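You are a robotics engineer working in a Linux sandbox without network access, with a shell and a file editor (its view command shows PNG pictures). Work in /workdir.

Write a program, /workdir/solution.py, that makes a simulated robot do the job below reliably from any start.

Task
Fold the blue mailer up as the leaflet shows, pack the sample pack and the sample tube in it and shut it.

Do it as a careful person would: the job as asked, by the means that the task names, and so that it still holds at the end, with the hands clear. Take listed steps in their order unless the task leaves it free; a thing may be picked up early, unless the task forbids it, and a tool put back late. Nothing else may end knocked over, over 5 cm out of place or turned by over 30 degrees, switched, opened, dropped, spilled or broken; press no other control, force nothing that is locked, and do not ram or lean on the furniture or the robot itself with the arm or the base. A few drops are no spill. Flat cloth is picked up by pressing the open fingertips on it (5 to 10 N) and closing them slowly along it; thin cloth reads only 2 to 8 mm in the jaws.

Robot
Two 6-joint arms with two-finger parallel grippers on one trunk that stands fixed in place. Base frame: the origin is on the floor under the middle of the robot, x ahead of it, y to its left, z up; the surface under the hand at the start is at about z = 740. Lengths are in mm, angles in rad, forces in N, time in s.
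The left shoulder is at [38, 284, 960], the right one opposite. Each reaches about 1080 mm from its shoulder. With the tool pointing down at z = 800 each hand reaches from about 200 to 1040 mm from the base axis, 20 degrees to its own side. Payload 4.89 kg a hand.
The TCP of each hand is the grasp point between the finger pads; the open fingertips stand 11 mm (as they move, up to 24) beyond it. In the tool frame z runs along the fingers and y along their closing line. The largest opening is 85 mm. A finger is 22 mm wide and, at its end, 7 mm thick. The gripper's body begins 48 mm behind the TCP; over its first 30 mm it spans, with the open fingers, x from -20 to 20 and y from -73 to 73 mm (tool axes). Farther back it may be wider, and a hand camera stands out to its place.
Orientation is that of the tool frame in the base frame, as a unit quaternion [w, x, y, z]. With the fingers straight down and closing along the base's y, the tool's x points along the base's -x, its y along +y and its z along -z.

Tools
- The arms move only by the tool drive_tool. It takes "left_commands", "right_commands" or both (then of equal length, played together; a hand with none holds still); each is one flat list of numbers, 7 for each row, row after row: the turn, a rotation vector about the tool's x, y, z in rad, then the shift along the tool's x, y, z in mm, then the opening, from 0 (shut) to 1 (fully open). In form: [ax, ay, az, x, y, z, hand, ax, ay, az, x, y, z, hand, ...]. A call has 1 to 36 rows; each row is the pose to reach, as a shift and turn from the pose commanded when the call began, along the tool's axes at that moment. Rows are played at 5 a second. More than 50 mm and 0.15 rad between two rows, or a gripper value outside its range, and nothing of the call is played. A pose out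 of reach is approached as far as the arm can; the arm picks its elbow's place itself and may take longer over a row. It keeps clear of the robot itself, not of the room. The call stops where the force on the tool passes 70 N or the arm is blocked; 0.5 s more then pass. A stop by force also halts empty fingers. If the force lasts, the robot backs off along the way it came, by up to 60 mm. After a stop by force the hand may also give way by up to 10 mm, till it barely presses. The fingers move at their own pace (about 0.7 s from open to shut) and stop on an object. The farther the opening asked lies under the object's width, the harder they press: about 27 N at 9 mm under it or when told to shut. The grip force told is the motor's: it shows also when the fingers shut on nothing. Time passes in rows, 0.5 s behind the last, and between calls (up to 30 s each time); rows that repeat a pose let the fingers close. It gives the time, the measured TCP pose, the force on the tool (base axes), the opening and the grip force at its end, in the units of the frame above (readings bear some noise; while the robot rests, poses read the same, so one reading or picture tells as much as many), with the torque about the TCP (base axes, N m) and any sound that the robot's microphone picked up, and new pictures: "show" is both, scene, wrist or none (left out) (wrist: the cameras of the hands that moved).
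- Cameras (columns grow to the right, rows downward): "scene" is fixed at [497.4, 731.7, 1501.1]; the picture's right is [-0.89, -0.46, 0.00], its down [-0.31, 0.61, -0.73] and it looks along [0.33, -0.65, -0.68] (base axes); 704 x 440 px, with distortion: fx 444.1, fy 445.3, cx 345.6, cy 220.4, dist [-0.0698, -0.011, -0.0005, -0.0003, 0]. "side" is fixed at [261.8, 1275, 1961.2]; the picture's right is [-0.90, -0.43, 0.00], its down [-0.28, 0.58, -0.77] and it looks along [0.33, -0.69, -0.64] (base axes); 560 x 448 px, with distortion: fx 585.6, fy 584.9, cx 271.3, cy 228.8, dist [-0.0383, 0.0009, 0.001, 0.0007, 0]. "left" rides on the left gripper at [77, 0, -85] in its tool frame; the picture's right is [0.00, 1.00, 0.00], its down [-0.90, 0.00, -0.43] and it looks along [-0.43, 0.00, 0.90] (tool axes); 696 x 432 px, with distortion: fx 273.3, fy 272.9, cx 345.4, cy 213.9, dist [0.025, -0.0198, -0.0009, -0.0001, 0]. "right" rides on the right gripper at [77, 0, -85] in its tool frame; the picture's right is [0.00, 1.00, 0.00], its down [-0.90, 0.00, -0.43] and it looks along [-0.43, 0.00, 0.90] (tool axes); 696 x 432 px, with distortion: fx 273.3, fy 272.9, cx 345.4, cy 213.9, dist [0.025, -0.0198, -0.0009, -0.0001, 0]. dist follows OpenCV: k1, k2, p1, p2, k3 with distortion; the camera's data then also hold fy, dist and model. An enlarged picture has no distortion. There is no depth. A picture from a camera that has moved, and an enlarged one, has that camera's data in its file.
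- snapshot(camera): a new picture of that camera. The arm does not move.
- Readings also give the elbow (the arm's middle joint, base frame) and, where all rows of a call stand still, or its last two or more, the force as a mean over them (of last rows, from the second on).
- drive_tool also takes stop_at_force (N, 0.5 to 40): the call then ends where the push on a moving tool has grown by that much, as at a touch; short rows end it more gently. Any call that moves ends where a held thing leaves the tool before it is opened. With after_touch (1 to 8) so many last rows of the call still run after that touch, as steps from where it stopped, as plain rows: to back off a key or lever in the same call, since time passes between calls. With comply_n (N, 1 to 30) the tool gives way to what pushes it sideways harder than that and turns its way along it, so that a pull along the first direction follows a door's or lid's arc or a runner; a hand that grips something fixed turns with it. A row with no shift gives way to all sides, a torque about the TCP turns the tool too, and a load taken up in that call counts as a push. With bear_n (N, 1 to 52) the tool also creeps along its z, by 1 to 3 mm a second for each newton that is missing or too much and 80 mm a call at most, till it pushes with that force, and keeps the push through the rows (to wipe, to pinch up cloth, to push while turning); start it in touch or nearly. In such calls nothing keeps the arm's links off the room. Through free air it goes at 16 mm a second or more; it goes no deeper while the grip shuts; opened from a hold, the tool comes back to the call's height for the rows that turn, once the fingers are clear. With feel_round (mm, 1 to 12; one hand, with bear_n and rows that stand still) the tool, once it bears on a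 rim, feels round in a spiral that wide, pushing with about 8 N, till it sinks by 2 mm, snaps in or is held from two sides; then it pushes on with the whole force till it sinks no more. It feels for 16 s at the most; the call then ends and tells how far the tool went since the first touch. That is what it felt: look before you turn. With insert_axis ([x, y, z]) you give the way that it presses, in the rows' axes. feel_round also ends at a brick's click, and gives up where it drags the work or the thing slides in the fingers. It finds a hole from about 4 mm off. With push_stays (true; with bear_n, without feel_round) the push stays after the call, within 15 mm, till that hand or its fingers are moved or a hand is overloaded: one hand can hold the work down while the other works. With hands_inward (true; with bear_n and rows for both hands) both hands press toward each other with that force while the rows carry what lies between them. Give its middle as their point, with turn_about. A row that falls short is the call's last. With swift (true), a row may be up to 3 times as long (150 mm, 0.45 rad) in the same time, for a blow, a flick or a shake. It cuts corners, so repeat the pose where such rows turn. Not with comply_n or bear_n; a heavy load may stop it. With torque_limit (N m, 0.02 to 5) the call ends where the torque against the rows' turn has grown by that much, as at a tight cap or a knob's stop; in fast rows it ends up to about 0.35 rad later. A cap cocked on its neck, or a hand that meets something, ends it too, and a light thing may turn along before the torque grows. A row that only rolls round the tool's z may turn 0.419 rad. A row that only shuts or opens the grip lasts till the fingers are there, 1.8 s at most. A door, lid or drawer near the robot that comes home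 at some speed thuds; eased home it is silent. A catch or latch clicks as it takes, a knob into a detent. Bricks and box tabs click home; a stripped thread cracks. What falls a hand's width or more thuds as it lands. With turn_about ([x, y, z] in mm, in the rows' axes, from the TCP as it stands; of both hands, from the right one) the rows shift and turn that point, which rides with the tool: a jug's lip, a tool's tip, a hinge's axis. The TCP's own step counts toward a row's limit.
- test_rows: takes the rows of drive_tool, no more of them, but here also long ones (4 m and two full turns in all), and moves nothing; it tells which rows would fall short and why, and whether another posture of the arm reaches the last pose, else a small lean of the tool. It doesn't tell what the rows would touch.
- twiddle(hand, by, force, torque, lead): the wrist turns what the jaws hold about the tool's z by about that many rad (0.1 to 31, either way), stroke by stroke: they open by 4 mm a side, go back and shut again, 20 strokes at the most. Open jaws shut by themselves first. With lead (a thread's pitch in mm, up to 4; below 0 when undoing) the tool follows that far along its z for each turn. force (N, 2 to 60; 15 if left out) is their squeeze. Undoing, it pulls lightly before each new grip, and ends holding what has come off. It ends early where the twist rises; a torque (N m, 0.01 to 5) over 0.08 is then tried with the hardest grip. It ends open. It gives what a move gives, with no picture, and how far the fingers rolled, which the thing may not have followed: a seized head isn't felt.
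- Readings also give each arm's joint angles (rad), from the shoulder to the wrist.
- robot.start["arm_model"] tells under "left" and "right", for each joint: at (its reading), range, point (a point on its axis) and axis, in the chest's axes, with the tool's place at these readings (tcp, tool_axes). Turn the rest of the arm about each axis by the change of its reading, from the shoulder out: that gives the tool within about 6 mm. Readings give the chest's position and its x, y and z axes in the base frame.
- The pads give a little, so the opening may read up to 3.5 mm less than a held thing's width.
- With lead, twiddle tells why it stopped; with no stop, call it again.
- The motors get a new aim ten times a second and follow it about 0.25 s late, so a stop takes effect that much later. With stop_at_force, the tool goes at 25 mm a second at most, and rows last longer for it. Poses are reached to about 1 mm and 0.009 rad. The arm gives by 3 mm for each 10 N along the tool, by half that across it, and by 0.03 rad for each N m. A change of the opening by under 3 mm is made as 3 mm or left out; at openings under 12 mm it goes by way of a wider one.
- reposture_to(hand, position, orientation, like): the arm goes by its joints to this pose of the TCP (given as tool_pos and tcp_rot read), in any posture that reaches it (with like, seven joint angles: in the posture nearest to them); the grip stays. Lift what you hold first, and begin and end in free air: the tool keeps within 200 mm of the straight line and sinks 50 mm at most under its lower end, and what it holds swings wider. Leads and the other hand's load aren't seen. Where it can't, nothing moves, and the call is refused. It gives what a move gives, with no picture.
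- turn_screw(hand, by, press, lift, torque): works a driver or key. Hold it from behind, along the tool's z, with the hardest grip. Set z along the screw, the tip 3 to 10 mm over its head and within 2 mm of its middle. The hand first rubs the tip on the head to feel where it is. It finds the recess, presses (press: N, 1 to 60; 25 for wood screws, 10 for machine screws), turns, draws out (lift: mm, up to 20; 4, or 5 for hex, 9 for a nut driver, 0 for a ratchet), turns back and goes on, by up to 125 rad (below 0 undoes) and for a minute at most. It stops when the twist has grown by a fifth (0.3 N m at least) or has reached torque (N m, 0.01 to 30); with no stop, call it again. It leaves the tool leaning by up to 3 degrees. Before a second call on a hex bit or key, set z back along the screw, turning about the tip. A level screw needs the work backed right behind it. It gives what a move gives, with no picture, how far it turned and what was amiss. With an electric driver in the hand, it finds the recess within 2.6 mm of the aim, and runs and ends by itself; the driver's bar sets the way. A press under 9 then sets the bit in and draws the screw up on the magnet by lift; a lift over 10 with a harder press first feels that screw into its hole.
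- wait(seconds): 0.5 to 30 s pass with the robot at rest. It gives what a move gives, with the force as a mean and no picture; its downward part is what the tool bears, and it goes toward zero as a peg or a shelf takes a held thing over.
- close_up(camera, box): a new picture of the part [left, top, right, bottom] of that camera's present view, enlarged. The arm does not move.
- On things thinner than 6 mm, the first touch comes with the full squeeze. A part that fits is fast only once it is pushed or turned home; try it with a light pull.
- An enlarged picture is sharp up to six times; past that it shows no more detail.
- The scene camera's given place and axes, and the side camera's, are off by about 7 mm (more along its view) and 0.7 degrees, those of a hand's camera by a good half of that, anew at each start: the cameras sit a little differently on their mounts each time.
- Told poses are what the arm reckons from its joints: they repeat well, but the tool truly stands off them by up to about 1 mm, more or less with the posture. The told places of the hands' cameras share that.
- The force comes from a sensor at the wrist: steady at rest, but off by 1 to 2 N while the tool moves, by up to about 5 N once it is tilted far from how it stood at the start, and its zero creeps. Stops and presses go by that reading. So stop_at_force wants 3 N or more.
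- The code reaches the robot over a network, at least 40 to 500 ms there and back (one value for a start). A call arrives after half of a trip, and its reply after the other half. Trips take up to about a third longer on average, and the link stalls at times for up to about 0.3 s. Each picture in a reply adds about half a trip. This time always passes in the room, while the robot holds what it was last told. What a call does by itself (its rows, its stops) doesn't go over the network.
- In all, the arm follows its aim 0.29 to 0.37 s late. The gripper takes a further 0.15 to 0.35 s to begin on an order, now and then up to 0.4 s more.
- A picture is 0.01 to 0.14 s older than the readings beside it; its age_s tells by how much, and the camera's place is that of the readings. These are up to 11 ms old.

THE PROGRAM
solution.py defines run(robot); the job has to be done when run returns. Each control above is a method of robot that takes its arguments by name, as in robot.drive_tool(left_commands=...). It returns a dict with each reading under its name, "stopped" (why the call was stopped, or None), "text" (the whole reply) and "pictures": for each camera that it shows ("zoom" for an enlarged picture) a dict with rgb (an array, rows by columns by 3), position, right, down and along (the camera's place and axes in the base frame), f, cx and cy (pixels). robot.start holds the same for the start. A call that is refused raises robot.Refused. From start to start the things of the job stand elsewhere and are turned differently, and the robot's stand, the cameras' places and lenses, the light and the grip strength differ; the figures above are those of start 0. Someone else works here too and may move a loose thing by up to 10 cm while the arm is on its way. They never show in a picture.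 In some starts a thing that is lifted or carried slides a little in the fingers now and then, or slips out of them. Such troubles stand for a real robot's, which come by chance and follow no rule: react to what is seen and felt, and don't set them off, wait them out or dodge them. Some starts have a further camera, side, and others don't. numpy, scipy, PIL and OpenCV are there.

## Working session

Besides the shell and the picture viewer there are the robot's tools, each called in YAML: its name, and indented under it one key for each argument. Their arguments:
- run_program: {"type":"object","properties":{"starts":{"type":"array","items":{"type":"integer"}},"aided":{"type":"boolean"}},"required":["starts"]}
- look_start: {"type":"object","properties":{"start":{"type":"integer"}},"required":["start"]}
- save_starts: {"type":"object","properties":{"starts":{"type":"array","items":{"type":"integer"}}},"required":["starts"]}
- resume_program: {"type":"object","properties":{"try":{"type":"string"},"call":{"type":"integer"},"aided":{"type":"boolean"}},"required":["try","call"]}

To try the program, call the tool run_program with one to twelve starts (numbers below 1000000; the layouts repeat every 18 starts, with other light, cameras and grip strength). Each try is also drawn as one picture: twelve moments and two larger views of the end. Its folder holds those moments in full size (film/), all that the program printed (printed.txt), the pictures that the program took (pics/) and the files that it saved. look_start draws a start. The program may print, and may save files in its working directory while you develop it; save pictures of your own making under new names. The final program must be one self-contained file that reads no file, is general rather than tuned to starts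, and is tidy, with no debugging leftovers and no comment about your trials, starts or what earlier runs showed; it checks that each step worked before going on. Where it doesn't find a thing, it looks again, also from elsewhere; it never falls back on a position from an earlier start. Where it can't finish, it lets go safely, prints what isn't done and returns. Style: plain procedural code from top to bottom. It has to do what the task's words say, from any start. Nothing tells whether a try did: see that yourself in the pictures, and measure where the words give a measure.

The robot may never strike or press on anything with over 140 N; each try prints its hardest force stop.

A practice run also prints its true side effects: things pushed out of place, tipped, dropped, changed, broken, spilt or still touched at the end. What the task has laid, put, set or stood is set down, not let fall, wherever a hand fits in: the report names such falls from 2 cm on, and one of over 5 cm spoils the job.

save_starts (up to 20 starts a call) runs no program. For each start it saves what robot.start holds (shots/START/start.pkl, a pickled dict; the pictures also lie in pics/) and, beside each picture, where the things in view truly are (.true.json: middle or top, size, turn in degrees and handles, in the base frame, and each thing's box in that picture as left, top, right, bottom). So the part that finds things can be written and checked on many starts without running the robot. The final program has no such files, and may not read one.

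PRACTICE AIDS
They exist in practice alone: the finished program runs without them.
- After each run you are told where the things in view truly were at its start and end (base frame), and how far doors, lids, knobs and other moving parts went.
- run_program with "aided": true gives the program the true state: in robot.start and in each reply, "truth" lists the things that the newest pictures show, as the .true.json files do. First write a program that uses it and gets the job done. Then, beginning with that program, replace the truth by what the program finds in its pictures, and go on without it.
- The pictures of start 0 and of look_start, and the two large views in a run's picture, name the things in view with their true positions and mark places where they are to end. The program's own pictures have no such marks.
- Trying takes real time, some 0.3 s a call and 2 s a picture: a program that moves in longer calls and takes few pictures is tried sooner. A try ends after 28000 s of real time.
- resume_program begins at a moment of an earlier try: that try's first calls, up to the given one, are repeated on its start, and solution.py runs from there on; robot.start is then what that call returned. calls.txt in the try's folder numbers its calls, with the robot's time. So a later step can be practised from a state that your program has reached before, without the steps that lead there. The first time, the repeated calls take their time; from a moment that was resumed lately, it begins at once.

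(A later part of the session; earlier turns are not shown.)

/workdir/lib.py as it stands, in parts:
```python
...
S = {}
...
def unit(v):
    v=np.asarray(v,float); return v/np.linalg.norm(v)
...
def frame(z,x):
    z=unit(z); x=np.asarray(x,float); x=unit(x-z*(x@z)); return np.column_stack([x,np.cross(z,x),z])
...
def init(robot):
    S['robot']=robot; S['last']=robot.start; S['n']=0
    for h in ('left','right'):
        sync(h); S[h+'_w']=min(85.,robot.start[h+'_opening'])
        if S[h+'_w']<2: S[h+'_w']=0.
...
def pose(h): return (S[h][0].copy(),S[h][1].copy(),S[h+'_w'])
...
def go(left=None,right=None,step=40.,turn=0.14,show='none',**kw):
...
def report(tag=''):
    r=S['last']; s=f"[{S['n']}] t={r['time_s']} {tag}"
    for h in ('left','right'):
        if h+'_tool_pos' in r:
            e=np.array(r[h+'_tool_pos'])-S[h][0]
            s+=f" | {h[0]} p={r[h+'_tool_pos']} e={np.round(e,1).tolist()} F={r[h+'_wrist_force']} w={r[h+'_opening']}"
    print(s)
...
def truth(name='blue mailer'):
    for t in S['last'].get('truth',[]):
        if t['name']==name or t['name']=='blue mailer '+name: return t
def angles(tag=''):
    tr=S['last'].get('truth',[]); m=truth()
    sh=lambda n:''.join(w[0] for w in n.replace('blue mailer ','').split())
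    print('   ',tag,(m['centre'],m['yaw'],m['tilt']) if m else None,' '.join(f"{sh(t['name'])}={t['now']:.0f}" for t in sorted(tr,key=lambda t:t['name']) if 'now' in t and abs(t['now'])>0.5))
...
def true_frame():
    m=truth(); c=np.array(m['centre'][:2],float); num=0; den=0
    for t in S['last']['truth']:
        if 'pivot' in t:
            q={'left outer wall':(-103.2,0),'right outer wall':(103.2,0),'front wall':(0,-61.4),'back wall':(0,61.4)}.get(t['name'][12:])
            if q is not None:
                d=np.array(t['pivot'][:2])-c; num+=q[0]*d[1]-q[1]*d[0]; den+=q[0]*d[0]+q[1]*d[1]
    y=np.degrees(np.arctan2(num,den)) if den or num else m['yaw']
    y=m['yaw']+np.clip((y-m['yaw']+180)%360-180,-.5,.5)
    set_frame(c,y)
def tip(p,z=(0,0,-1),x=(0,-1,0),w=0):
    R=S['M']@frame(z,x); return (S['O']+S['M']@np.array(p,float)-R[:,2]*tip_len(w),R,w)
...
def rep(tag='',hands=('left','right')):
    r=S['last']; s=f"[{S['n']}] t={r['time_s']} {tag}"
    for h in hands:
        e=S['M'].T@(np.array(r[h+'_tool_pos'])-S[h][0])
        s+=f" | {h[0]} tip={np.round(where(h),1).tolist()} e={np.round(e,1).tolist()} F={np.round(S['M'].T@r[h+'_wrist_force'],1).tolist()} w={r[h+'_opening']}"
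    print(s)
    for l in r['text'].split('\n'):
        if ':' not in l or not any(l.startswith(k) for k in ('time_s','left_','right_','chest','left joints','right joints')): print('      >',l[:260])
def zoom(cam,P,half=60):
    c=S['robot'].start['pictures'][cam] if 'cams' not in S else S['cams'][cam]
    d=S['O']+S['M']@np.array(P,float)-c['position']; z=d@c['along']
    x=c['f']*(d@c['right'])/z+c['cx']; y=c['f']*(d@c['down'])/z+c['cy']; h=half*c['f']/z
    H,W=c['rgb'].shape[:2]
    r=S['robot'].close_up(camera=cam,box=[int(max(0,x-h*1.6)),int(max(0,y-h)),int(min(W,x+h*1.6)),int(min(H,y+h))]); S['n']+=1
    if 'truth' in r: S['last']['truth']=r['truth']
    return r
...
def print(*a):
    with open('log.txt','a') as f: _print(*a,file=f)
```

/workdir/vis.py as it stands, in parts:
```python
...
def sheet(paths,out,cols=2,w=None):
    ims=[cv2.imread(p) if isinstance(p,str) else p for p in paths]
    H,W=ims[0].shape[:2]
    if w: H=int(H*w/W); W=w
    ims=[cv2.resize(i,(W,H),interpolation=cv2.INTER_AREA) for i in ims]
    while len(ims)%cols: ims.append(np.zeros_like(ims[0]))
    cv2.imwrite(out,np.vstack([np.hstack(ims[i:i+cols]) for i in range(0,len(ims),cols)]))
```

```bash
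cd /workdir
cat > solution.py <<'E'
import sys, os, time
sys.path.insert(0,'/workdir')
from lib import *
def run(robot):
    init(robot); true_frame(); print(time.time())
    T=lambda v,z: tip([-30,v,z],x=(-1,0,0))
    H=lambda z: tip([120,0,z],x=(1,0,0),w=85)
    go(left=T(-145,100),right=H(100)); rep('above')
    go(left=T(-145,-3),right=H(10)); rep()
    go(right=H(-6),step=3); rep('touch r')
    go(left=T(-124.5-7.5+5,-3),step=3,show='scene'); rep(); angles()
    for a in range(5,31,5):
        go(left=T(-61.4-7.5-58*np.cos(np.radians(a)),-3+60*np.sin(np.radians(a))),step=5); rep(a); angles()
    go(left=T(-115,25),step=5); rep(); angles()
    if truth('front wall')['now']<20: return
    for th in (70,90,110,130,150,165):
        r=np.radians(th)
        if th<=90: v=-61.4-7.5-63*np.cos(r)-1.5; z=25
        else: z=min(25,48*np.sin(r)+3); v=-61.4-7.5-1.5+(z-1.5)/np.tan(np.pi-r)
        go(left=T(v,z),step=15); rep(th,['left']); angles('held')
        go(left=T(-135,20),step=25); angles('free')
    S['last']=robot.wait(seconds=20); angles('20s')
    zoom('scene',[0,-50,30],120); angles(); print(time.time())
E
```

```text
(no output)
```

run_program:
  starts: [16]
  aided: true

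```text
start 16: the program ran to its end; ended at 17 s after 11 calls; force stops 0; side effects: sm box front is still touched; sm box right side is still touched; picture: runs/007_start16/film.png
truly, at the start (base frame, mm): blue mailer middle [704.0, 94.0, 741.0], turned -87.0 degrees; sample pack middle [906.0, 374.0, 749.0], turned 177.0 degrees; blue mailer inside top [708.0, 94.0, 743.0], turned -87.0 degrees; sample tube middle [719.0, -324.0, 748.0], turned -150.0 degrees; blue mailer left inner wall middle [691.0, 298.0, 741.0], turned to 0.0 degrees (shut 90.0, open 0.0); blue mailer left wall top middle [694.0, 263.0, 741.0], turned to 0.0 degrees (shut 90.0, open 0.0); blue mailer left outer wall middle [696.0, 229.0, 741.0], turned to 0.0 degrees (shut 90.0, open 0.0); blue mailer right inner wall middle [716.0, -110.0, 741.0], turned to 0.0 degrees (shut 90.0, open 0.0); blue mailer right front ear middle [620.0, -39.0, 741.0], turned to -0.0 degrees (shut 90.0, open 0.0); blue mailer left front ear middle [605.0, 215.0, 741.0], turned to -0.0 degrees (shut 90.0, open 0.0); blue mailer right wall top middle [714.0, -76.0, 741.0], turned to 0.0 degrees (shut 90.0, open 0.0); blue mailer left back ear middle [788.0, 227.0, 741.0], turned to 0.0 degrees (shut 90.0, open 0.0); blue mailer right outer wall middle [712.0, -41.0, 741.0], turned to 0.0 degrees (shut 90.0, open 0.0); blue mailer left lid wing middle [882.0, 220.0, 741.0], turned to 0.0 degrees (shut 90.0, open 0.0); blue mailer right back ear middle [803.0, -28.0, 741.0], turned to 0.0 degrees (shut 90.0, open 0.0); blue mailer front wall middle [611.0, 88.0, 741.0], turned to 0.0 degrees (shut 90.0, open 0.0)
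truly, at the end (base frame, mm): blue mailer middle [713.0, 93.0, 754.0], turned -89.0 degrees; sample pack middle [906.0, 374.0, 749.0], turned 177.0 degrees; blue mailer inside top [717.0, 93.0, 756.0], turned -89.0 degrees; sample tube middle [719.0, -324.0, 748.0], turned -150.0 degrees; blue mailer right outer wall middle [715.0, -41.0, 741.0], turned to 7.2 degrees (shut 90.0, open 0.0); blue mailer right wall top middle [716.0, -76.0, 741.0], turned to 0.0 degrees (shut 90.0, open 0.0); blue mailer front wall middle [621.0, 91.0, 759.0], turned to 7.9 degrees (shut 90.0, open 0.0); blue mailer right inner wall middle [716.0, -110.0, 742.0], turned to -0.0 degrees (shut 90.0, open 0.0); blue mailer right front ear middle [624.0, -35.0, 746.0], turned to 6.3 degrees (shut 90.0, open 0.0); blue mailer right back ear middle [807.0, -32.0, 742.0], turned to 6.7 degrees (shut 90.0, open 0.0); blue mailer left front ear middle [620.0, 218.0, 774.0], turned to 0.0 degrees (shut 90.0, open 0.0); blue mailer back wall middle [806.0, 95.0, 755.0], turned to 1.2 degrees (shut 90.0, open 0.0); blue mailer left outer wall middle [711.0, 227.0, 771.0], turned to -0.0 degrees (shut 90.0, open 0.0); blue mailer right lid wing middle [900.0, -19.0, 744.0], turned to 3.1 degrees (shut 90.0, open 0.0); blue mailer left wall top middle [711.0, 262.0, 776.0], turned to -0.0 degrees (shut 90.0, open 0.0); blue mailer left inner wall middle [710.0, 296.0, 780.0], turned to -0.0 degrees (shut 90.0, open 0.0)
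truly, parts that move: blue mailer left inner wall turns from 90 (shut) to 0 (open) degrees: 0 at the start, 0 to 0 on the way, -0 at the end; blue mailer left wall top turns from 90 (shut) to 0 (open) degrees: 0 at the start, 0 to 0 on the way, -0 at the end; blue mailer left outer wall turns from 90 (shut) to 0 (open) degrees: 0 at the start, 0 to 0 on the way, -0 at the end; blue mailer right inner wall turns from 90 (shut) to 0 (open) degrees: 0 at the start, 0 to 0 on the way, -0 at the end; blue mailer right front ear turns from 90 (shut) to 0 (open) degrees: -0 at the start, -0 to 7.3 on the way, 6.3 at the end; blue mailer left front ear turns from 90 (shut) to 0 (open) degrees: -0 at the start, -0 to -0 on the way, 0 at the end; blue mailer right wall top turns from 90 (shut) to 0 (open) degrees: 0 at the start, 0 to 0 on the way, 0 at the end; blue mailer left back ear turns from 90 (shut) to 0 (open) degrees: 0 at the start, 0 to 0 on the way, 0 at the end
```

```bash
cd /workdir; cat $(ls -d runs/* | tail -1)/log.txt | cut -c1-180
```

```text
1798415773.7966352
[1] t=3.2 above | l tip=[-29.6, -145.6, 100.1] e=[0.4, -0.6, 0.1] F=[0.9, 0.3, -0.3] w=0.0 | r tip=[120.0, 0.2, 99.9] e=[-0.1, 0.2, -0.2] F=[0.3, 0.5, 0.1] w=85.2
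[2] t=4.5  | l tip=[-29.6, -145.1, -2.9] e=[0.5, -0.1, 0.1] F=[0.1, -0.4, -0.5] w=0.0 | r tip=[119.9, 0.1, 10.7] e=[-0.1, 0.1, 0.6] F=[-0.5, 0.3, 0.5] w=85.2
[3] t=6.5 touch r | l tip=[-29.9, -145.5, -2.6] e=[0.1, -0.5, 0.4] F=[-0.0, -0.1, -0.5] w=0.0 | r tip=[120.2, 0.2, 2.7] e=[0.1, 0.2, 8.4] F=[2.0, -3.6, 15.8] w=85.6
[4] t=8.5  | l tip=[-30.5, -129.2, -3.0] e=[-0.4, -2.0, -0.0] F=[-1.4, -4.6, 1.3] w=0.0 | r tip=[120.3, 0.9, 2.5] e=[0.3, 0.9, 8.2] F=[2.9, -0.4, 15.4] w=85.6
     ([705.0, 94.0, 741.0], -87.0, 0) 
[5] t=9.7 5 | l tip=[-31.0, -128.7, 1.3] e=[-1.0, -1.9, -0.9] F=[-0.6, -2.5, -1.3] w=0.0 | r tip=[120.2, 0.9, 2.4] e=[0.2, 0.9, 8.1] F=[2.7, -0.3, 15.5] w=85.6
     ([706.0, 94.0, 743.0], -87.0, 1) fw=2 rbe=1 rfe=1 rlw=1 row=1
[6] t=10.9 10 | l tip=[-30.8, -127.9, 7.0] e=[-0.7, -1.8, -0.4] F=[-1.0, -3.7, -1.3] w=0.0 | r tip=[120.1, 1.0, 2.4] e=[0.1, 1.0, 8.1] F=[2.3, 0.9, 15.0] w=85.6
     ([706.0, 94.0, 746.0], -87.0, 3) fw=3 rbe=2 rfe=2 rlw=2 row=3
[7] t=12.1 15 | l tip=[-30.5, -127.5, 11.2] e=[-0.4, -2.4, -1.3] F=[-2.1, -5.8, -1.6] w=0.0 | r tip=[120.1, 1.0, 2.4] e=[0.1, 1.0, 8.1] F=[2.3, 0.8, 14.9] w=85.6
     ([706.0, 94.0, 748.0], -87.0, 4) fw=5 rbe=4 rfe=3 rlw=2 row=4
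[8] t=13.3 20 | l tip=[-31.0, -126.1, 15.7] e=[-0.8, -2.5, -1.8] F=[-1.7, -6.2, -2.3] w=0.0 | r tip=[119.8, 1.1, 2.4] e=[-0.2, 1.1, 8.1] F=[1.6, 1.1, 14.6] w=85.6
     ([707.0, 94.0, 751.0], -87.0, 5) fw=6 rbe=5 rfe=4 rlw=3 row=5
[9] t=14.4 25 | l tip=[-30.4, -124.5, 21.0] e=[-0.3, -2.9, -1.4] F=[-1.0, -5.5, -1.5] w=0.0 | r tip=[119.6, 1.6, 2.4] e=[-0.4, 1.6, 8.1] F=[0.3, 0.3, 14.8] w=85.6
     ([709.0, 94.0, 754.0], -88.0, 7) bw=1 fw=7 rbe=6 rfe=6 rlw=4 row=7
[10] t=15.6 30 | l tip=[-31.1, -121.9, 25.9] e=[-1.1, -2.5, -1.1] F=[-0.8, -6.1, -2.0] w=0.0 | r tip=[119.3, 2.0, 2.5] e=[-0.7, 1.9, 8.1] F=[-0.7, 1.1, 14.4] w=86.0
     ([711.0, 94.0, 756.0], -88.0, 8) bw=1 fw=8 rbe=8 rfe=7 rlw=4 row=8
[11] t=16.6  | l tip=[-31.6, -118.6, 23.6] e=[-1.5, -3.3, -1.4] F=[-4.2, -7.7, -1.2] w=0.0 | r tip=[119.7, 2.6, 2.3] e=[-0.3, 2.5, 7.9] F=[-0.1, 2.5, 13.8] w=86.0
     ([713.0, 93.0, 754.0], -89.0, 7) bw=1 fw=8 rbe=7 rfe=6 rlw=3 row=7
```

```bash
cd /workdir; for r in 004 006 007; do ls -l --time-style=full-iso runs/${r}_start16 | awk '{print $7,$9}' | tr '\n' ' '; echo; done
python3 - <<'E'
s=open('/workdir/solution.py').read()
s=s.replace("tip([-30,v,z],x=(-1,0,0))","tip([-70,v,z],x=(-1,0,0))").replace("H=lambda z: tip([120,0,z],x=(1,0,0),w=85)","H=lambda z: tip([75,-5,z],z=(-0.3,0,-1),x=(1,0,0),w=85)")
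s=s.replace("    for a in range(5,31,5):\n        go(left=T(-61.4-7.5-58*np.cos(np.radians(a)),-3+60*np.sin(np.radians(a))),step=5); rep(a); angles()","    for a in range(10,31,10):\n        go(left=T(-61.4-7.5-58*np.cos(np.radians(a)),-3+60*np.sin(np.radians(a))),step=5); rep(a); angles()")
s=s.replace("go(right=H(-6)","go(right=H(-4)").replace("H(10)","H(14)")
s=s.replace("    go(left=T(-115,25),step=5); rep(); angles()\n    if truth('front wall')['now']<20: return\n    for th in (70,90,110,130,150,165):","""    go(left=T(-115,25),step=5); rep(); angles()
    if truth('front wall')['now']<20: return
    for th in (70,90,110,130,150,165):
        if th==110:
            go(right=H(30)); H=lambda z: tip([50,35,z],z=(-0.3,-0.2,-1),x=(1,0,0),w=0); go(right=H(30)); go(right=H(-3),step=8)""")
open('/workdir/solution.py','w').write(s)
E
```

```text
  00:00:00.000000000 calls.txt 23:24:08.366599312 film 00:00:00.000000000 film.png 23:23:02.204462809 pics 23:23:02.218602283 printed.txt 23:19:54.484759629 solution.py 
  00:00:00.000000000 calls.txt 23:50:41.802527753 film 00:00:00.000000000 film.png 23:49:34.234530787 log.txt 23:49:34.223466313 pics 23:41:22.566534316 printed.txt 23:41:21.868717630 solution.py 
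  00:00:00.000000000 calls.txt 23:58:15.674507370 film 00:00:00.000000000 film.png 23:57:14.629875503 log.txt 23:56:39.493381734 pics 23:56:13.186215264 printed.txt 23:56:12.474476362 solution.py 
```

run_program:
  starts: [16]
  aided: true

```text
start 16: the program ran to its end; ended at 14 s after 8 calls; force stops 0; side effects: sm box is still touched; picture: runs/008_start16/film.png
truly, at the start (base frame, mm): blue mailer middle [704.0, 94.0, 741.0], turned -87.0 degrees; sample pack middle [906.0, 374.0, 749.0], turned 177.0 degrees; blue mailer inside top [708.0, 94.0, 743.0], turned -87.0 degrees; sample tube middle [719.0, -324.0, 748.0], turned -150.0 degrees; blue mailer left inner wall middle [691.0, 298.0, 741.0], turned to 0.0 degrees (shut 90.0, open 0.0); blue mailer left wall top middle [694.0, 263.0, 741.0], turned to 0.0 degrees (shut 90.0, open 0.0); blue mailer left outer wall middle [696.0, 229.0, 741.0], turned to 0.0 degrees (shut 90.0, open 0.0); blue mailer right inner wall middle [716.0, -110.0, 741.0], turned to 0.0 degrees (shut 90.0, open 0.0); blue mailer right front ear middle [620.0, -39.0, 741.0], turned to -0.0 degrees (shut 90.0, open 0.0); blue mailer left front ear middle [605.0, 215.0, 741.0], turned to -0.0 degrees (shut 90.0, open 0.0); blue mailer right wall top middle [714.0, -76.0, 741.0], turned to 0.0 degrees (shut 90.0, open 0.0); blue mailer left back ear middle [788.0, 227.0, 741.0], turned to 0.0 degrees (shut 90.0, open 0.0); blue mailer right outer wall middle [712.0, -41.0, 741.0], turned to 0.0 degrees (shut 90.0, open 0.0); blue mailer left lid wing middle [882.0, 220.0, 741.0], turned to 0.0 degrees (shut 90.0, open 0.0); blue mailer right back ear middle [803.0, -28.0, 741.0], turned to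 0.0 degrees (shut 90.0, open 0.0); blue mailer front wall middle [611.0, 88.0, 741.0], turned to 0.0 degrees (shut 90.0, open 0.0)
truly, at the end (base frame, mm): blue mailer middle [706.0, 94.0, 741.0], turned -87.0 degrees; sample pack middle [906.0, 374.0, 749.0], turned 177.0 degrees; blue mailer inside top [710.0, 94.0, 743.0], turned -87.0 degrees; sample tube middle [719.0, -324.0, 748.0], turned -150.0 degrees; blue mailer right outer wall middle [713.0, -41.0, 742.0], turned to 0.0 degrees (shut 90.0, open 0.0); blue mailer left front ear middle [608.0, 216.0, 742.0], turned to 0.0 degrees (shut 90.0, open 0.0); blue mailer front wall middle [613.0, 89.0, 742.0], turned to 0.6 degrees (shut 90.0, open 0.0); blue mailer right wall top middle [714.0, -76.0, 742.0], turned to -0.0 degrees (shut 90.0, open 0.0); blue mailer right front ear middle [621.0, -38.0, 742.0], turned to 0.0 degrees (shut 90.0, open 0.0); blue mailer right back ear middle [804.0, -29.0, 742.0], turned to 0.0 degrees (shut 90.0, open 0.0); blue mailer back wall middle [799.0, 99.0, 741.0], turned to -0.0 degrees (shut 90.0, open 0.0); blue mailer right inner wall middle [716.0, -110.0, 742.0], turned to -0.0 degrees (shut 90.0, open 0.0); blue mailer left outer wall middle [699.0, 229.0, 742.0], turned to -0.0 degrees (shut 90.0, open 0.0); blue mailer left wall top middle [697.0, 263.0, 742.0], turned to 0.0 degrees (shut 90.0, open 0.0); blue mailer left inner wall middle [695.0, 298.0, 742.0], turned to 0.0 degrees (shut 90.0, open 0.0); blue mailer right lid wing middle [897.0, -12.0, 742.0], turned to 0.0 degrees (shut 90.0, open 0.0)
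truly, parts that move: blue mailer left inner wall turns from 90 (shut) to 0 (open) degrees: 0 at the start, 0 to 0 on the way, 0 at the end; blue mailer left wall top turns from 90 (shut) to 0 (open) degrees: 0 at the start, 0 to 0 on the way, 0 at the end; blue mailer left outer wall turns from 90 (shut) to 0 (open) degrees: 0 at the start, 0 to 0 on the way, -0 at the end; blue mailer right inner wall turns from 90 (shut) to 0 (open) degrees: 0 at the start, 0 to 0 on the way, -0 at the end; blue mailer right front ear turns from 90 (shut) to 0 (open) degrees: -0 at the start, -0 to -0 on the way, 0 at the end; blue mailer left front ear turns from 90 (shut) to 0 (open) degrees: -0 at the start, -0 to -0 on the way, 0 at the end; blue mailer right wall top turns from 90 (shut) to 0 (open) degrees: 0 at the start, 0 to 0 on the way, -0 at the end; blue mailer left back ear turns from 90 (shut) to 0 (open) degrees: 0 at the start, 0 to 0 on the way, 0 at the end
```

```bash
cd /workdir; cat $(ls -d runs/* | tail -1)/log.txt | cut -c1-180
```

```text
1798416046.133399
[1] t=3.2 above | l tip=[-70.3, -145.2, 100.3] e=[-0.3, -0.3, 0.3] F=[0.9, 0.3, -0.2] w=0.0 | r tip=[74.8, -4.9, 100.7] e=[-0.3, 0.2, 0.6] F=[0.5, 0.5, 0.1] w=85.2
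[2] t=4.5  | l tip=[-69.8, -145.1, -3.1] e=[0.2, -0.1, -0.1] F=[0.1, -0.0, -0.1] w=0.0 | r tip=[74.9, -5.2, 13.8] e=[-0.1, -0.1, -0.3] F=[-0.4, 0.3, 0.4] w=85.2
[3] t=6.5 touch r | l tip=[-70.2, -145.7, -2.5] e=[-0.2, -0.8, 0.5] F=[0.3, -0.1, -0.3] w=0.0 | r tip=[75.0, -4.4, 5.5] e=[-0.1, 0.6, 9.3] F=[1.2, -3.9, 16.7] w=85.6
[4] t=8.5  | l tip=[-70.3, -128.8, -2.9] e=[-0.2, -1.7, 0.1] F=[0.3, -4.3, 0.2] w=0.0 | r tip=[75.1, -3.7, 5.3] e=[0.0, 1.3, 9.1] F=[0.8, -1.9, 15.7] w=85.6
     ([705.0, 94.0, 741.0], -87.0, 0) 
[5] t=9.9 10 | l tip=[-70.3, -126.5, 7.7] e=[-0.3, -0.4, 0.3] F=[0.4, -0.3, -0.6] w=0.0 | r tip=[75.1, -3.4, 5.3] e=[0.0, 1.6, 9.1] F=[0.8, -1.2, 15.9] w=85.6
     ([706.0, 94.0, 741.0], -87.0, 0) fw=1
[6] t=11.3 20 | l tip=[-70.6, -124.2, 17.5] e=[-0.6, -0.8, -0.0] F=[0.3, -0.6, -0.5] w=0.0 | r tip=[75.1, -3.4, 5.3] e=[0.0, 1.6, 9.1] F=[0.4, -1.0, 15.7] w=85.6
     ([706.0, 94.0, 741.0], -87.0, 0) fw=1
[7] t=12.7 30 | l tip=[-69.7, -119.4, 27.3] e=[0.3, -0.4, 0.3] F=[0.2, -0.3, -0.5] w=0.0 | r tip=[75.1, -3.4, 5.3] e=[0.0, 1.6, 9.1] F=[0.5, -1.0, 15.9] w=85.6
     ([706.0, 94.0, 741.0], -87.0, 0) fw=1
[8] t=13.7  | l tip=[-70.3, -115.5, 25.7] e=[-0.3, -0.5, 0.7] F=[0.6, 0.1, -0.1] w=0.0 | r tip=[75.1, -3.4, 5.3] e=[0.0, 1.6, 9.1] F=[0.6, -1.2, 16.1] w=85.6
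     ([706.0, 94.0, 741.0], -87.0, 0) fw=1
```

```bash
cd /workdir
cat > solution.py <<'E'
import sys, os, time
sys.path.insert(0,'/workdir')
from lib import *
def run(robot):
    init(robot); true_frame()
    T=lambda v,z,u=-25: tip([u,v,z],z=(0.42,0,-0.9),x=(-1,0,0))
    H=lambda z,u=-10: tip([u,20,z],z=(-0.42,0,-0.9),x=(1,0,0))
    go(left=T(-145,100),right=H(100,40)); rep('above')
    go(left=T(-145,-6),right=H(14)); 
    go(right=H(-3),step=6); rep('touch r')
    go(left=T(-124.5-7.5+6,-6),step=5,show='scene'); rep(); angles()
    for a in range(10,41,10):
        go(left=T(-61.4-7.5-57*np.cos(np.radians(a)),-6+57*np.sin(np.radians(a))),step=5); rep(a); angles()
    go(left=T(-110,25),step=5); rep(); angles()
    if truth('front wall')['now']<20: return
    for th in (60,75,90,110,130,150,165):
        r=np.radians(th)
        if th<=90: v=-61.4-7.5-63*np.cos(r)-1.5; z=25
        else: z=min(25,48*np.sin(r)+3); v=-61.4-7.5-1.5+(z-1.5)/np.tan(np.pi-r); z+=4.6
        go(left=T(v,z,-25 if th<120 else -60),step=15); rep(th,['left']); angles('held')
        go(left=T(-137,20),step=25); angles('free')
    S['last']=robot.wait(seconds=15); angles('15s')
    zoom('scene',[0,-50,30],120); angles()
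E
```

```text
(no output)
```

run_program:
  starts: [16]
  aided: true

```text
start 16: the program ran to its end; ended at 13 s after 9 calls; force stops 0; side effects: sm box is still touched; picture: runs/009_start16/film.png
truly, at the start (base frame, mm): blue mailer middle [704.0, 94.0, 741.0], turned -87.0 degrees; sample pack middle [906.0, 374.0, 749.0], turned 177.0 degrees; blue mailer inside top [708.0, 94.0, 743.0], turned -87.0 degrees; sample tube middle [719.0, -324.0, 748.0], turned -150.0 degrees; blue mailer left inner wall middle [691.0, 298.0, 741.0], turned to 0.0 degrees (shut 90.0, open 0.0); blue mailer left wall top middle [694.0, 263.0, 741.0], turned to 0.0 degrees (shut 90.0, open 0.0); blue mailer left outer wall middle [696.0, 229.0, 741.0], turned to 0.0 degrees (shut 90.0, open 0.0); blue mailer right inner wall middle [716.0, -110.0, 741.0], turned to 0.0 degrees (shut 90.0, open 0.0); blue mailer right front ear middle [620.0, -39.0, 741.0], turned to -0.0 degrees (shut 90.0, open 0.0); blue mailer left front ear middle [605.0, 215.0, 741.0], turned to -0.0 degrees (shut 90.0, open 0.0); blue mailer right wall top middle [714.0, -76.0, 741.0], turned to 0.0 degrees (shut 90.0, open 0.0); blue mailer left back ear middle [788.0, 227.0, 741.0], turned to 0.0 degrees (shut 90.0, open 0.0); blue mailer right outer wall middle [712.0, -41.0, 741.0], turned to 0.0 degrees (shut 90.0, open 0.0); blue mailer left lid wing middle [882.0, 220.0, 741.0], turned to 0.0 degrees (shut 90.0, open 0.0); blue mailer right back ear middle [803.0, -28.0, 741.0], turned to 0.0 degrees (shut 90.0, open 0.0); blue mailer front wall middle [611.0, 88.0, 741.0], turned to 0.0 degrees (shut 90.0, open 0.0)
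truly, at the end (base frame, mm): blue mailer middle [712.0, 93.0, 741.0], turned -87.0 degrees; sample pack middle [906.0, 374.0, 749.0], turned 177.0 degrees; blue mailer inside top [716.0, 94.0, 743.0], turned -87.0 degrees; sample tube middle [719.0, -324.0, 748.0], turned -150.0 degrees; blue mailer front wall middle [619.0, 89.0, 742.0], turned to 0.0 degrees (shut 90.0, open 0.0); blue mailer back wall middle [805.0, 98.0, 742.0], turned to 0.0 degrees (shut 90.0, open 0.0); blue mailer left front ear middle [614.0, 216.0, 742.0], turned to 0.0 degrees (shut 90.0, open 0.0); blue mailer right outer wall middle [718.0, -42.0, 742.0], turned to 0.0 degrees (shut 90.0, open 0.0); blue mailer left outer wall middle [705.0, 228.0, 742.0], turned to 0.0 degrees (shut 90.0, open 0.0); blue mailer right back ear middle [809.0, -30.0, 742.0], turned to 0.0 degrees (shut 90.0, open 0.0); blue mailer left back ear middle [797.0, 225.0, 742.0], turned to 0.0 degrees (shut 90.0, open 0.0); blue mailer right front ear middle [626.0, -38.0, 742.0], turned to 0.0 degrees (shut 90.0, open 0.0); blue mailer lid middle [896.0, 102.0, 742.0], turned to -0.0 degrees (shut 90.0, open 0.0); blue mailer right wall top middle [720.0, -76.0, 742.0], turned to -0.0 degrees (shut 90.0, open 0.0); blue mailer left wall top middle [704.0, 263.0, 742.0], turned to 0.0 degrees (shut 90.0, open 0.0); blue mailer right inner wall middle [721.0, -111.0, 742.0], turned to 0.0 degrees (shut 90.0, open 0.0)
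truly, parts that move: blue mailer left inner wall turns from 90 (shut) to 0 (open) degrees: 0 at the start, 0 to 0 on the way, 0 at the end; blue mailer left wall top turns from 90 (shut) to 0 (open) degrees: 0 at the start, 0 to 0 on the way, 0 at the end; blue mailer left outer wall turns from 90 (shut) to 0 (open) degrees: 0 at the start, 0 to 0 on the way, 0 at the end; blue mailer right inner wall turns from 90 (shut) to 0 (open) degrees: 0 at the start, 0 to 0 on the way, 0 at the end; blue mailer right front ear turns from 90 (shut) to 0 (open) degrees: -0 at the start, -0 to -0 on the way, 0 at the end; blue mailer left front ear turns from 90 (shut) to 0 (open) degrees: -0 at the start, -0 to -0 on the way, 0 at the end; blue mailer right wall top turns from 90 (shut) to 0 (open) degrees: 0 at the start, 0 to 0 on the way, -0 at the end; blue mailer left back ear turns from 90 (shut) to 0 (open) degrees: 0 at the start, 0 to 0 on the way, 0 at the end
```

```bash
cd /workdir; cat $(ls -d runs/* | tail -1)/log.txt | cut -c1-180
```

```text
[1] t=3.2 above | l tip=[-24.9, -145.9, 99.7] e=[0.1, -0.9, -0.2] F=[0.2, -0.0, -0.6] w=0.0 | r tip=[39.5, 20.0, 100.3] e=[-0.5, -0.0, 0.3] F=[0.0, 0.7, -0.5] w=0.0
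[3] t=5.9 touch r | l tip=[-24.7, -145.5, -5.9] e=[0.3, -0.5, 0.1] F=[0.2, -0.3, -0.6] w=0.0 | r tip=[-10.1, 19.9, 6.9] e=[0.0, -0.1, 9.9] F=[1.8, -5.4, 18.4] w=0.0
[4] t=7.5  | l tip=[-25.3, -134.2, -6.0] e=[-0.2, -7.7, 0.1] F=[-1.7, -21.6, 4.6] w=0.0 | r tip=[-9.5, 22.0, 7.2] e=[0.7, 1.8, 10.2] F=[2.1, 0.4, 16.2] w=0.0
     ([707.0, 94.0, 741.0], -87.0, 0) 
[5] t=8.7 10 | l tip=[-26.2, -128.9, 2.7] e=[-1.1, -3.5, -1.1] F=[-2.4, -10.5, -2.4] w=0.0 | r tip=[-9.1, 23.8, 7.1] e=[1.0, 3.5, 10.1] F=[1.3, 4.8, 15.4] w=0.0
     ([711.0, 94.0, 741.0], -87.0, 0) fw=6
[6] t=9.9 20 | l tip=[-25.0, -122.7, 13.4] e=[0.0, -0.2, -0.0] F=[0.3, -0.7, -0.7] w=0.0 | r tip=[-8.8, 23.6, 7.1] e=[1.2, 3.3, 10.1] F=[2.1, 4.0, 16.5] w=0.0
     ([712.0, 93.0, 741.0], -87.0, 0) 
[7] t=11.1 30 | l tip=[-25.0, -118.8, 22.3] e=[0.0, -0.5, -0.2] F=[-0.2, -0.1, -0.5] w=0.0 | r tip=[-8.8, 23.6, 7.1] e=[1.2, 3.3, 10.1] F=[2.1, 4.1, 16.5] w=0.0
     ([712.0, 93.0, 741.0], -87.0, 0) 
[8] t=12.2 40 | l tip=[-25.1, -112.9, 30.9] e=[-0.1, -0.2, 0.2] F=[-0.2, -0.3, -0.3] w=0.0 | r tip=[-8.8, 23.6, 7.1] e=[1.2, 3.3, 10.1] F=[2.3, 4.1, 16.5] w=0.0
     ([712.0, 93.0, 741.0], -87.0, 0) 
[9] t=13.4  | l tip=[-25.5, -110.0, 25.5] e=[-0.5, 0.0, 0.5] F=[-0.1, -0.6, -0.6] w=0.0 | r tip=[-8.8, 23.6, 7.1] e=[1.2, 3.3, 10.1] F=[2.1, 4.0, 16.4] w=0.0
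     ([712.0, 93.0, 741.0], -87.0, 0) 
```

```bash
cd /workdir; cat > solution.py <<'E'
import sys, os, time
sys.path.insert(0,'/workdir')
from lib import *
def run(robot):
    init(robot); true_frame()
    # gripper portrait: right hand vertical, seen from the left hand's camera
    Rl=frame([0,-0.9,0.0-0.43],[0,-0.43,0.9]); Rl=frame([0.0,-0.9,0.43],[0,0.43,0.9])@np.eye(3)
    Rl=frame([0.35,-0.85,-0.35],[0,0,1])
    lp=(np.array([640,130,930.]),Rl,85)
    al=Rl@[-0.43,0,0.9]; al[2]=0; al=unit(al); side=np.cross([0,0,1],al)
    P=np.array([700,-90,900.])
    go(left=lp,right=(P,frame([0,0,-1],-al),0),show='both'); report()
    robot.close_up(camera='left',box=[200,60,500,280])
    go(right=(P,frame([0,0,-1],-side),0)); report(); robot.snapshot(camera='left')
    robot.close_up(camera='left',box=[200,60,500,280])
    go(right=(P,frame([0,0,-1],-al),85)); report(); robot.snapshot(camera='left')
    H=lambda v,z: tip([20,v,z],x=(0,-1,0),w=85)
    go(left=tip([-150,-200,150]),right=H(10,60)); go(right=H(10,12)); go(right=H(10,-2),step=6); rep('hold')
    go(right=H(-30,-2),step=10,show='scene'); rep('drag'); angles()
    true_frame()
    T=lambda v,z,u=-60: tip([u,v,z],z=(0.3,0.6,-0.75),x=(0,-1,0))
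    go(left=[T(-160,40),T(-160,-15),T(-122,-15)],step=30); rep()
    go(left=[T(-120,5),T(-108,20)],step=10); rep(); angles()
    go(left=[T(-150,20)],step=20); angles('free')
    go(left=[T(-108,20)],step=20); angles()
    if truth('front wall')['now']<20: return
    for v,z in ((-90,28),(-72,30),(-60,30),(-45,30),(-30,28),(-22,18)):
        go(left=T(v,z),step=15); rep((v,z),['left']); angles('held')
        go(left=T(min(v-60,-110),max(z,20)),step=25); rep('',['left']); angles('free')
    S['last']=robot.wait(seconds=15); angles('15s')
    zoom('scene',[0,-50,30],120); angles()
E
sed -i 's/tip(\[20,v,z\],x=(0,-1,0),w=85)/tip([30,v+25,z],z=(-0.3,0,-1),x=(1,0,0),w=40)/; s/go(right=H(10,12)); go(right=H(10,-2),step=6)/go(right=H(0,16)); go(right=H(0,0),step=6)/; s/go(right=H(-30,-2),step=10/go(right=H(-40,0),step=10/; s/H(10,60)/H(0,60)/' solution.py
```

```text
(no output)
```

run_program:
  starts: [16]
  aided: true

```text
start 16: the program ran to its end; ended at 31 s after 15 calls; force stops 0; side effects: none; picture: runs/010_start16/film.png
truly, at the start (base frame, mm): blue mailer middle [704.0, 94.0, 741.0], turned -87.0 degrees; sample pack middle [906.0, 374.0, 749.0], turned 177.0 degrees; blue mailer inside top [708.0, 94.0, 743.0], turned -87.0 degrees; sample tube middle [719.0, -324.0, 748.0], turned -150.0 degrees; blue mailer left inner wall middle [691.0, 298.0, 741.0], turned to 0.0 degrees (shut 90.0, open 0.0); blue mailer left wall top middle [694.0, 263.0, 741.0], turned to 0.0 degrees (shut 90.0, open 0.0); blue mailer left outer wall middle [696.0, 229.0, 741.0], turned to 0.0 degrees (shut 90.0, open 0.0); blue mailer right inner wall middle [716.0, -110.0, 741.0], turned to 0.0 degrees (shut 90.0, open 0.0); blue mailer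 right front ear middle [620.0, -39.0, 741.0], turned to -0.0 degrees (shut 90.0, open 0.0); blue mailer left front ear middle [605.0, 215.0, 741.0], turned to -0.0 degrees (shut 90.0, open 0.0); blue mailer right wall top middle [714.0, -76.0, 741.0], turned to 0.0 degrees (shut 90.0, open 0.0); blue mailer left back ear middle [788.0, 227.0, 741.0], turned to 0.0 degrees (shut 90.0, open 0.0); blue mailer right outer wall middle [712.0, -41.0, 741.0], turned to 0.0 degrees (shut 90.0, open 0.0); blue mailer left lid wing middle [882.0, 220.0, 741.0], turned to 0.0 degrees (shut 90.0, open 0.0); blue mailer right back ear middle [803.0, -28.0, 741.0], turned to 0.0 degrees (shut 90.0, open 0.0); blue mailer front wall middle [611.0, 88.0, 741.0], turned to 0.0 degrees (shut 90.0, open 0.0)
truly, at the end (base frame, mm): blue mailer middle [693.0, 93.0, 742.0], turned -91.0 degrees; sample pack middle [906.0, 374.0, 749.0], turned 177.0 degrees; blue mailer inside top [697.0, 93.0, 743.0], turned -91.0 degrees; sample tube middle [719.0, -324.0, 748.0], turned -150.0 degrees; blue mailer front wall middle [601.0, 94.0, 748.0], turned to 11.9 degrees (shut 90.0, open 0.0); blue mailer left front ear middle [603.0, 221.0, 748.0], turned to -0.0 degrees (shut 90.0, open 0.0); blue mailer right outer wall middle [691.0, -42.0, 742.0], turned to 0.6 degrees (shut 90.0, open 0.0); blue mailer back wall middle [786.0, 92.0, 742.0], turned to -0.0 degrees (shut 90.0, open 0.0); blue mailer right front ear middle [600.0, -33.0, 748.0], turned to -0.0 degrees (shut 90.0, open 0.0); blue mailer right back ear middle [783.0, -36.0, 742.0], turned to 0.8 degrees (shut 90.0, open 0.0); blue mailer right wall top middle [691.0, -77.0, 742.0], turned to -0.0 degrees (shut 90.0, open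 0.0); blue mailer left outer wall middle [695.0, 228.0, 742.0], turned to 0.0 degrees (shut 90.0, open 0.0); blue mailer right inner wall middle [690.0, -111.0, 743.0], turned to -0.0 degrees (shut 90.0, open 0.0); blue mailer left wall top middle [695.0, 263.0, 742.0], turned to -0.0 degrees (shut 90.0, open 0.0); blue mailer lid middle [877.0, 91.0, 742.0], turned to 0.0 degrees (shut 90.0, open 0.0); blue mailer left back ear middle [786.0, 219.0, 742.0], turned to 0.0 degrees (shut 90.0, open 0.0)
truly, parts that move: blue mailer left inner wall turns from 90 (shut) to 0 (open) degrees: 0 at the start, 0 to 0 on the way, 0 at the end; blue mailer left wall top turns from 90 (shut) to 0 (open) degrees: 0 at the start, 0 to 0 on the way, -0 at the end; blue mailer left outer wall turns from 90 (shut) to 0 (open) degrees: 0 at the start, 0 to 0 on the way, 0 at the end; blue mailer right inner wall turns from 90 (shut) to 0 (open) degrees: 0 at the start, 0 to 0 on the way, -0 at the end; blue mailer right front ear turns from 90 (shut) to 0 (open) degrees: -0 at the start, -0 to -0 on the way, -0 at the end; blue mailer left front ear turns from 90 (shut) to 0 (open) degrees: -0 at the start, -0 to -0 on the way, -0 at the end; blue mailer right wall top turns from 90 (shut) to 0 (open) degrees: 0 at the start, 0 to 0 on the way, -0 at the end; blue mailer left back ear turns from 90 (shut) to 0 (open) degrees: 0 at the start, 0 to 0 on the way, 0 at the end
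```

```bash
cd /workdir; cat $(ls -d runs/* | tail -1)/log.txt | cut -c1-180; ls $(ls -d runs/* | tail -1)/pics | grep png
```

```text
[1] t=4.0  | l p=[639.4, 130.2, 929.9] e=[-0.6, 0.2, -0.1] F=[2.0, 1.0, -1.7] w=85.2 | r p=[700.2, -89.7, 899.5] e=[0.2, 0.3, -0.5] F=[0.8, 0.3, 0.0] w=0.0
[2] t=7.6  | l p=[639.7, 130.1, 929.8] e=[-0.3, 0.1, -0.2] F=[1.5, 1.1, -1.5] w=85.2 | r p=[700.0, -90.7, 900.4] e=[0.0, -0.7, 0.4] F=[1.0, 0.1, -0.1] w=0.0
[3] t=11.2  | l p=[639.7, 130.1, 929.8] e=[-0.3, 0.1, -0.2] F=[1.8, 1.2, -1.6] w=85.2 | r p=[700.1, -90.5, 900.2] e=[0.1, -0.5, 0.2] F=[0.2, -0.2, -0.3] w=85.2
[6] t=19.8 hold | l tip=[-150.1, -200.7, 150.3] e=[-0.2, -0.7, 0.3] F=[0.3, -0.5, -0.2] w=0.0 | r tip=[30.0, 24.8, 5.7] e=[0.0, -0.2, 5.6] F=[0.9, -2.6, 10.4] w=40.8
[7] t=22.0 drag | l tip=[-150.1, -200.5, 150.3] e=[-0.1, -0.5, 0.3] F=[0.2, -0.1, -0.2] w=0.0 | r tip=[30.4, -12.8, 5.5] e=[0.3, 2.0, 5.6] F=[0.0, 3.9, 8.0] w=39.6
     ([685.0, 93.0, 741.0], -88.0, 0) 
[8] t=25.0  | l tip=[-60.4, -122.7, -15.7] e=[-0.4, -0.7, -0.7] F=[-1.0, -2.0, -2.2] w=0.0 | r tip=[30.3, 7.0, 5.6] e=[0.2, 2.0, 5.7] F=[-0.0, 2.7, 9.6] w=39.6
  STOP stopped in row 5 (right hand): the held thing left the tool; the commanded pose is now the measured one
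[9] t=27.6  | l tip=[-60.6, -109.2, 19.9] e=[0.0, 0.0, 0.0] F=[-0.8, 0.1, -3.2] w=0.0 | r tip=[30.4, 7.3, 8.1] e=[0.4, 2.3, 8.2] F=[0.3, 1.6, 3.6] w=39.2
      > stopped in row 5 (right hand): the held thing left the tool; the commanded pose is now the measured one
     ([692.0, 93.0, 745.0], -91.0, 2) bw=2 fw=27 rbe=1 row=1
    free ([692.0, 93.0, 742.0], -91.0, 0) fw=12 rbe=1 rlw=1 row=1
     ([693.0, 93.0, 742.0], -91.0, 0) fw=12 rbe=1 row=1
000_left.png
000_right.png
000_scene.png
000_side.png
001_left.png
001_right.png
001_scene.png
002_zoom.png
004_left.png
005_zoom.png
008_left.png
013_scene.png
```

```bash
cd /workdir; python3 -c "
from vis import *
sheet(['runs/010_start16/pics/%s.png'%n for n in ('001_left','002_zoom','004_left','005_zoom','008_left','001_scene')],'/tmp/a.png')"; cat runs/010_start16/calls.txt | tr '\n' ';'
```

```text
1 4.0 s drive_tool;2 4.4 s close_up;3 7.6 s drive_tool;4 7.8 s snapshot;5 8.0 s close_up;6 11.2 s drive_tool;7 11.4 s snapshot;8 16.4 s drive_tool;9 17.6 s drive_tool;10 19.8 s drive_tool;11 22.0 s drive_tool;12 25.0 s drive_tool;13 27.6 s drive_tool;14 29.6 s drive_tool;15 31.0 s drive_tool;
```

View /tmp/a.png

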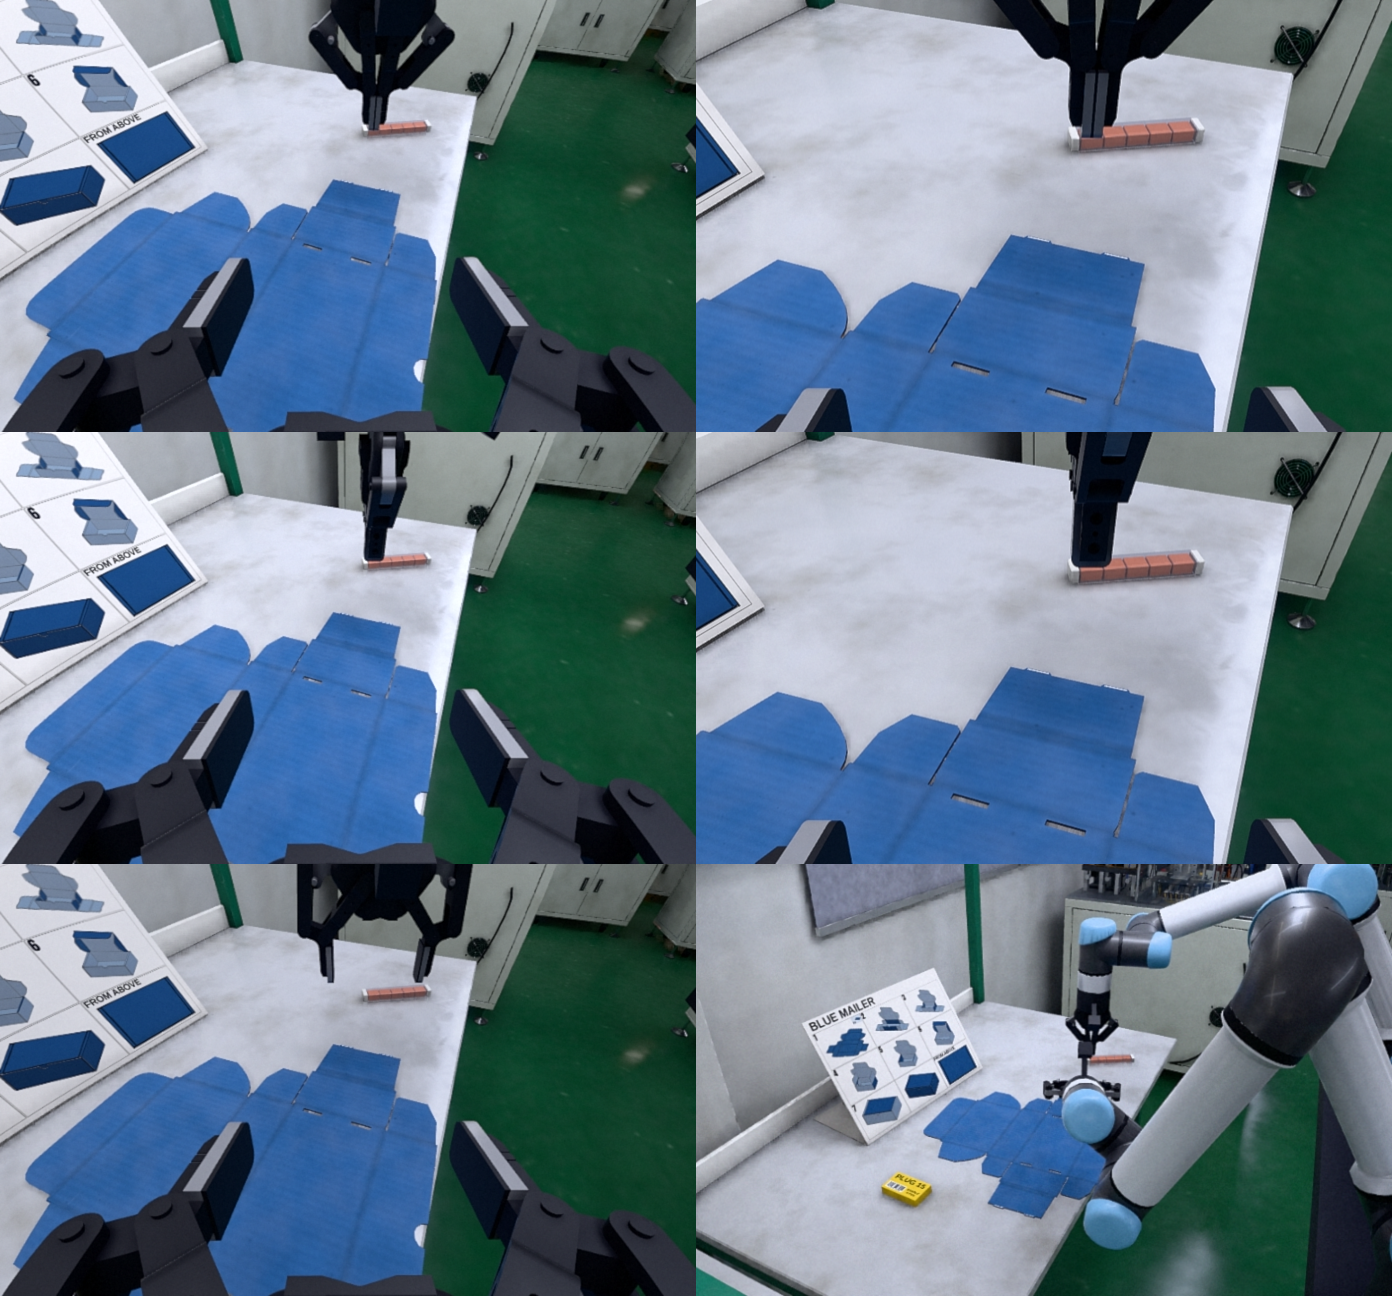

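```bash
cd /workdir
cat > solution.py <<'E'
import sys, os, time
sys.path.insert(0,'/workdir')
from lib import *
def run(robot):
    init(robot); true_frame()
    H=lambda z: tip([45,35,z],z=(-0.4,-0.1,-1),x=(1,0,0))
    T=lambda v,z,u=-60: tip([u,v,z],z=(0.3,0.6,-0.75),x=(0,-1,0))
    p,R,w=pose('right')
    go(right=[(p+[0,0,30],R,w),H(40),H(16)],left=[T(-160,20),T(-160,-5),T(-125,-5)],show='scene'); go(right=H(-3),step=8); rep('hold')
    for v,z in ((-104,22),(-90,28),(-72,30),(-60,30),(-45,30),(-30,28),(-22,18)):
        go(left=T(v,z),step=15); rep((v,z),['left']); angles('held')
        if truth('front wall')['now']<20: return
        go(left=T(v-45,z-5),step=25); rep('',['left']); angles('free')
    go(left=T(-140,20),step=25); angles('free')
    S['last']=robot.wait(seconds=10); angles('10s')
    zoom('scene',[0,-50,30],120); angles()
    Rl=frame([0.35,-0.85,0.],[0,0,1])
    lp=(np.array([640,100,1060.]),Rl,85)
    al=Rl@[-0.43,0,0.9]; al[2]=0; al=unit(al); side=np.cross([0,0,1],al)
    P=np.array([710,-80,960.])
    go(left=T(-160,150),right=H(150))
    go(left=lp,right=(P,frame([0,0,-1],-al),0),show='wrist'); report(); print(S['last']['right_tcp_rot'])
    robot.close_up(camera='left',box=[260,180,430,300])
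    go(right=(P,frame([0,0,-1],-side),0)); report(); robot.snapshot(camera='left'); print(S['last']['right_tcp_rot'])
    go(right=(P-[0,0,60],frame([0,0,-1],-side),0)); report(); robot.snapshot(camera='left')
    go(right=(P,frame([0,0,-1],-al),85)); report(); robot.snapshot(camera='left')
E
```

```text
(no output)
```

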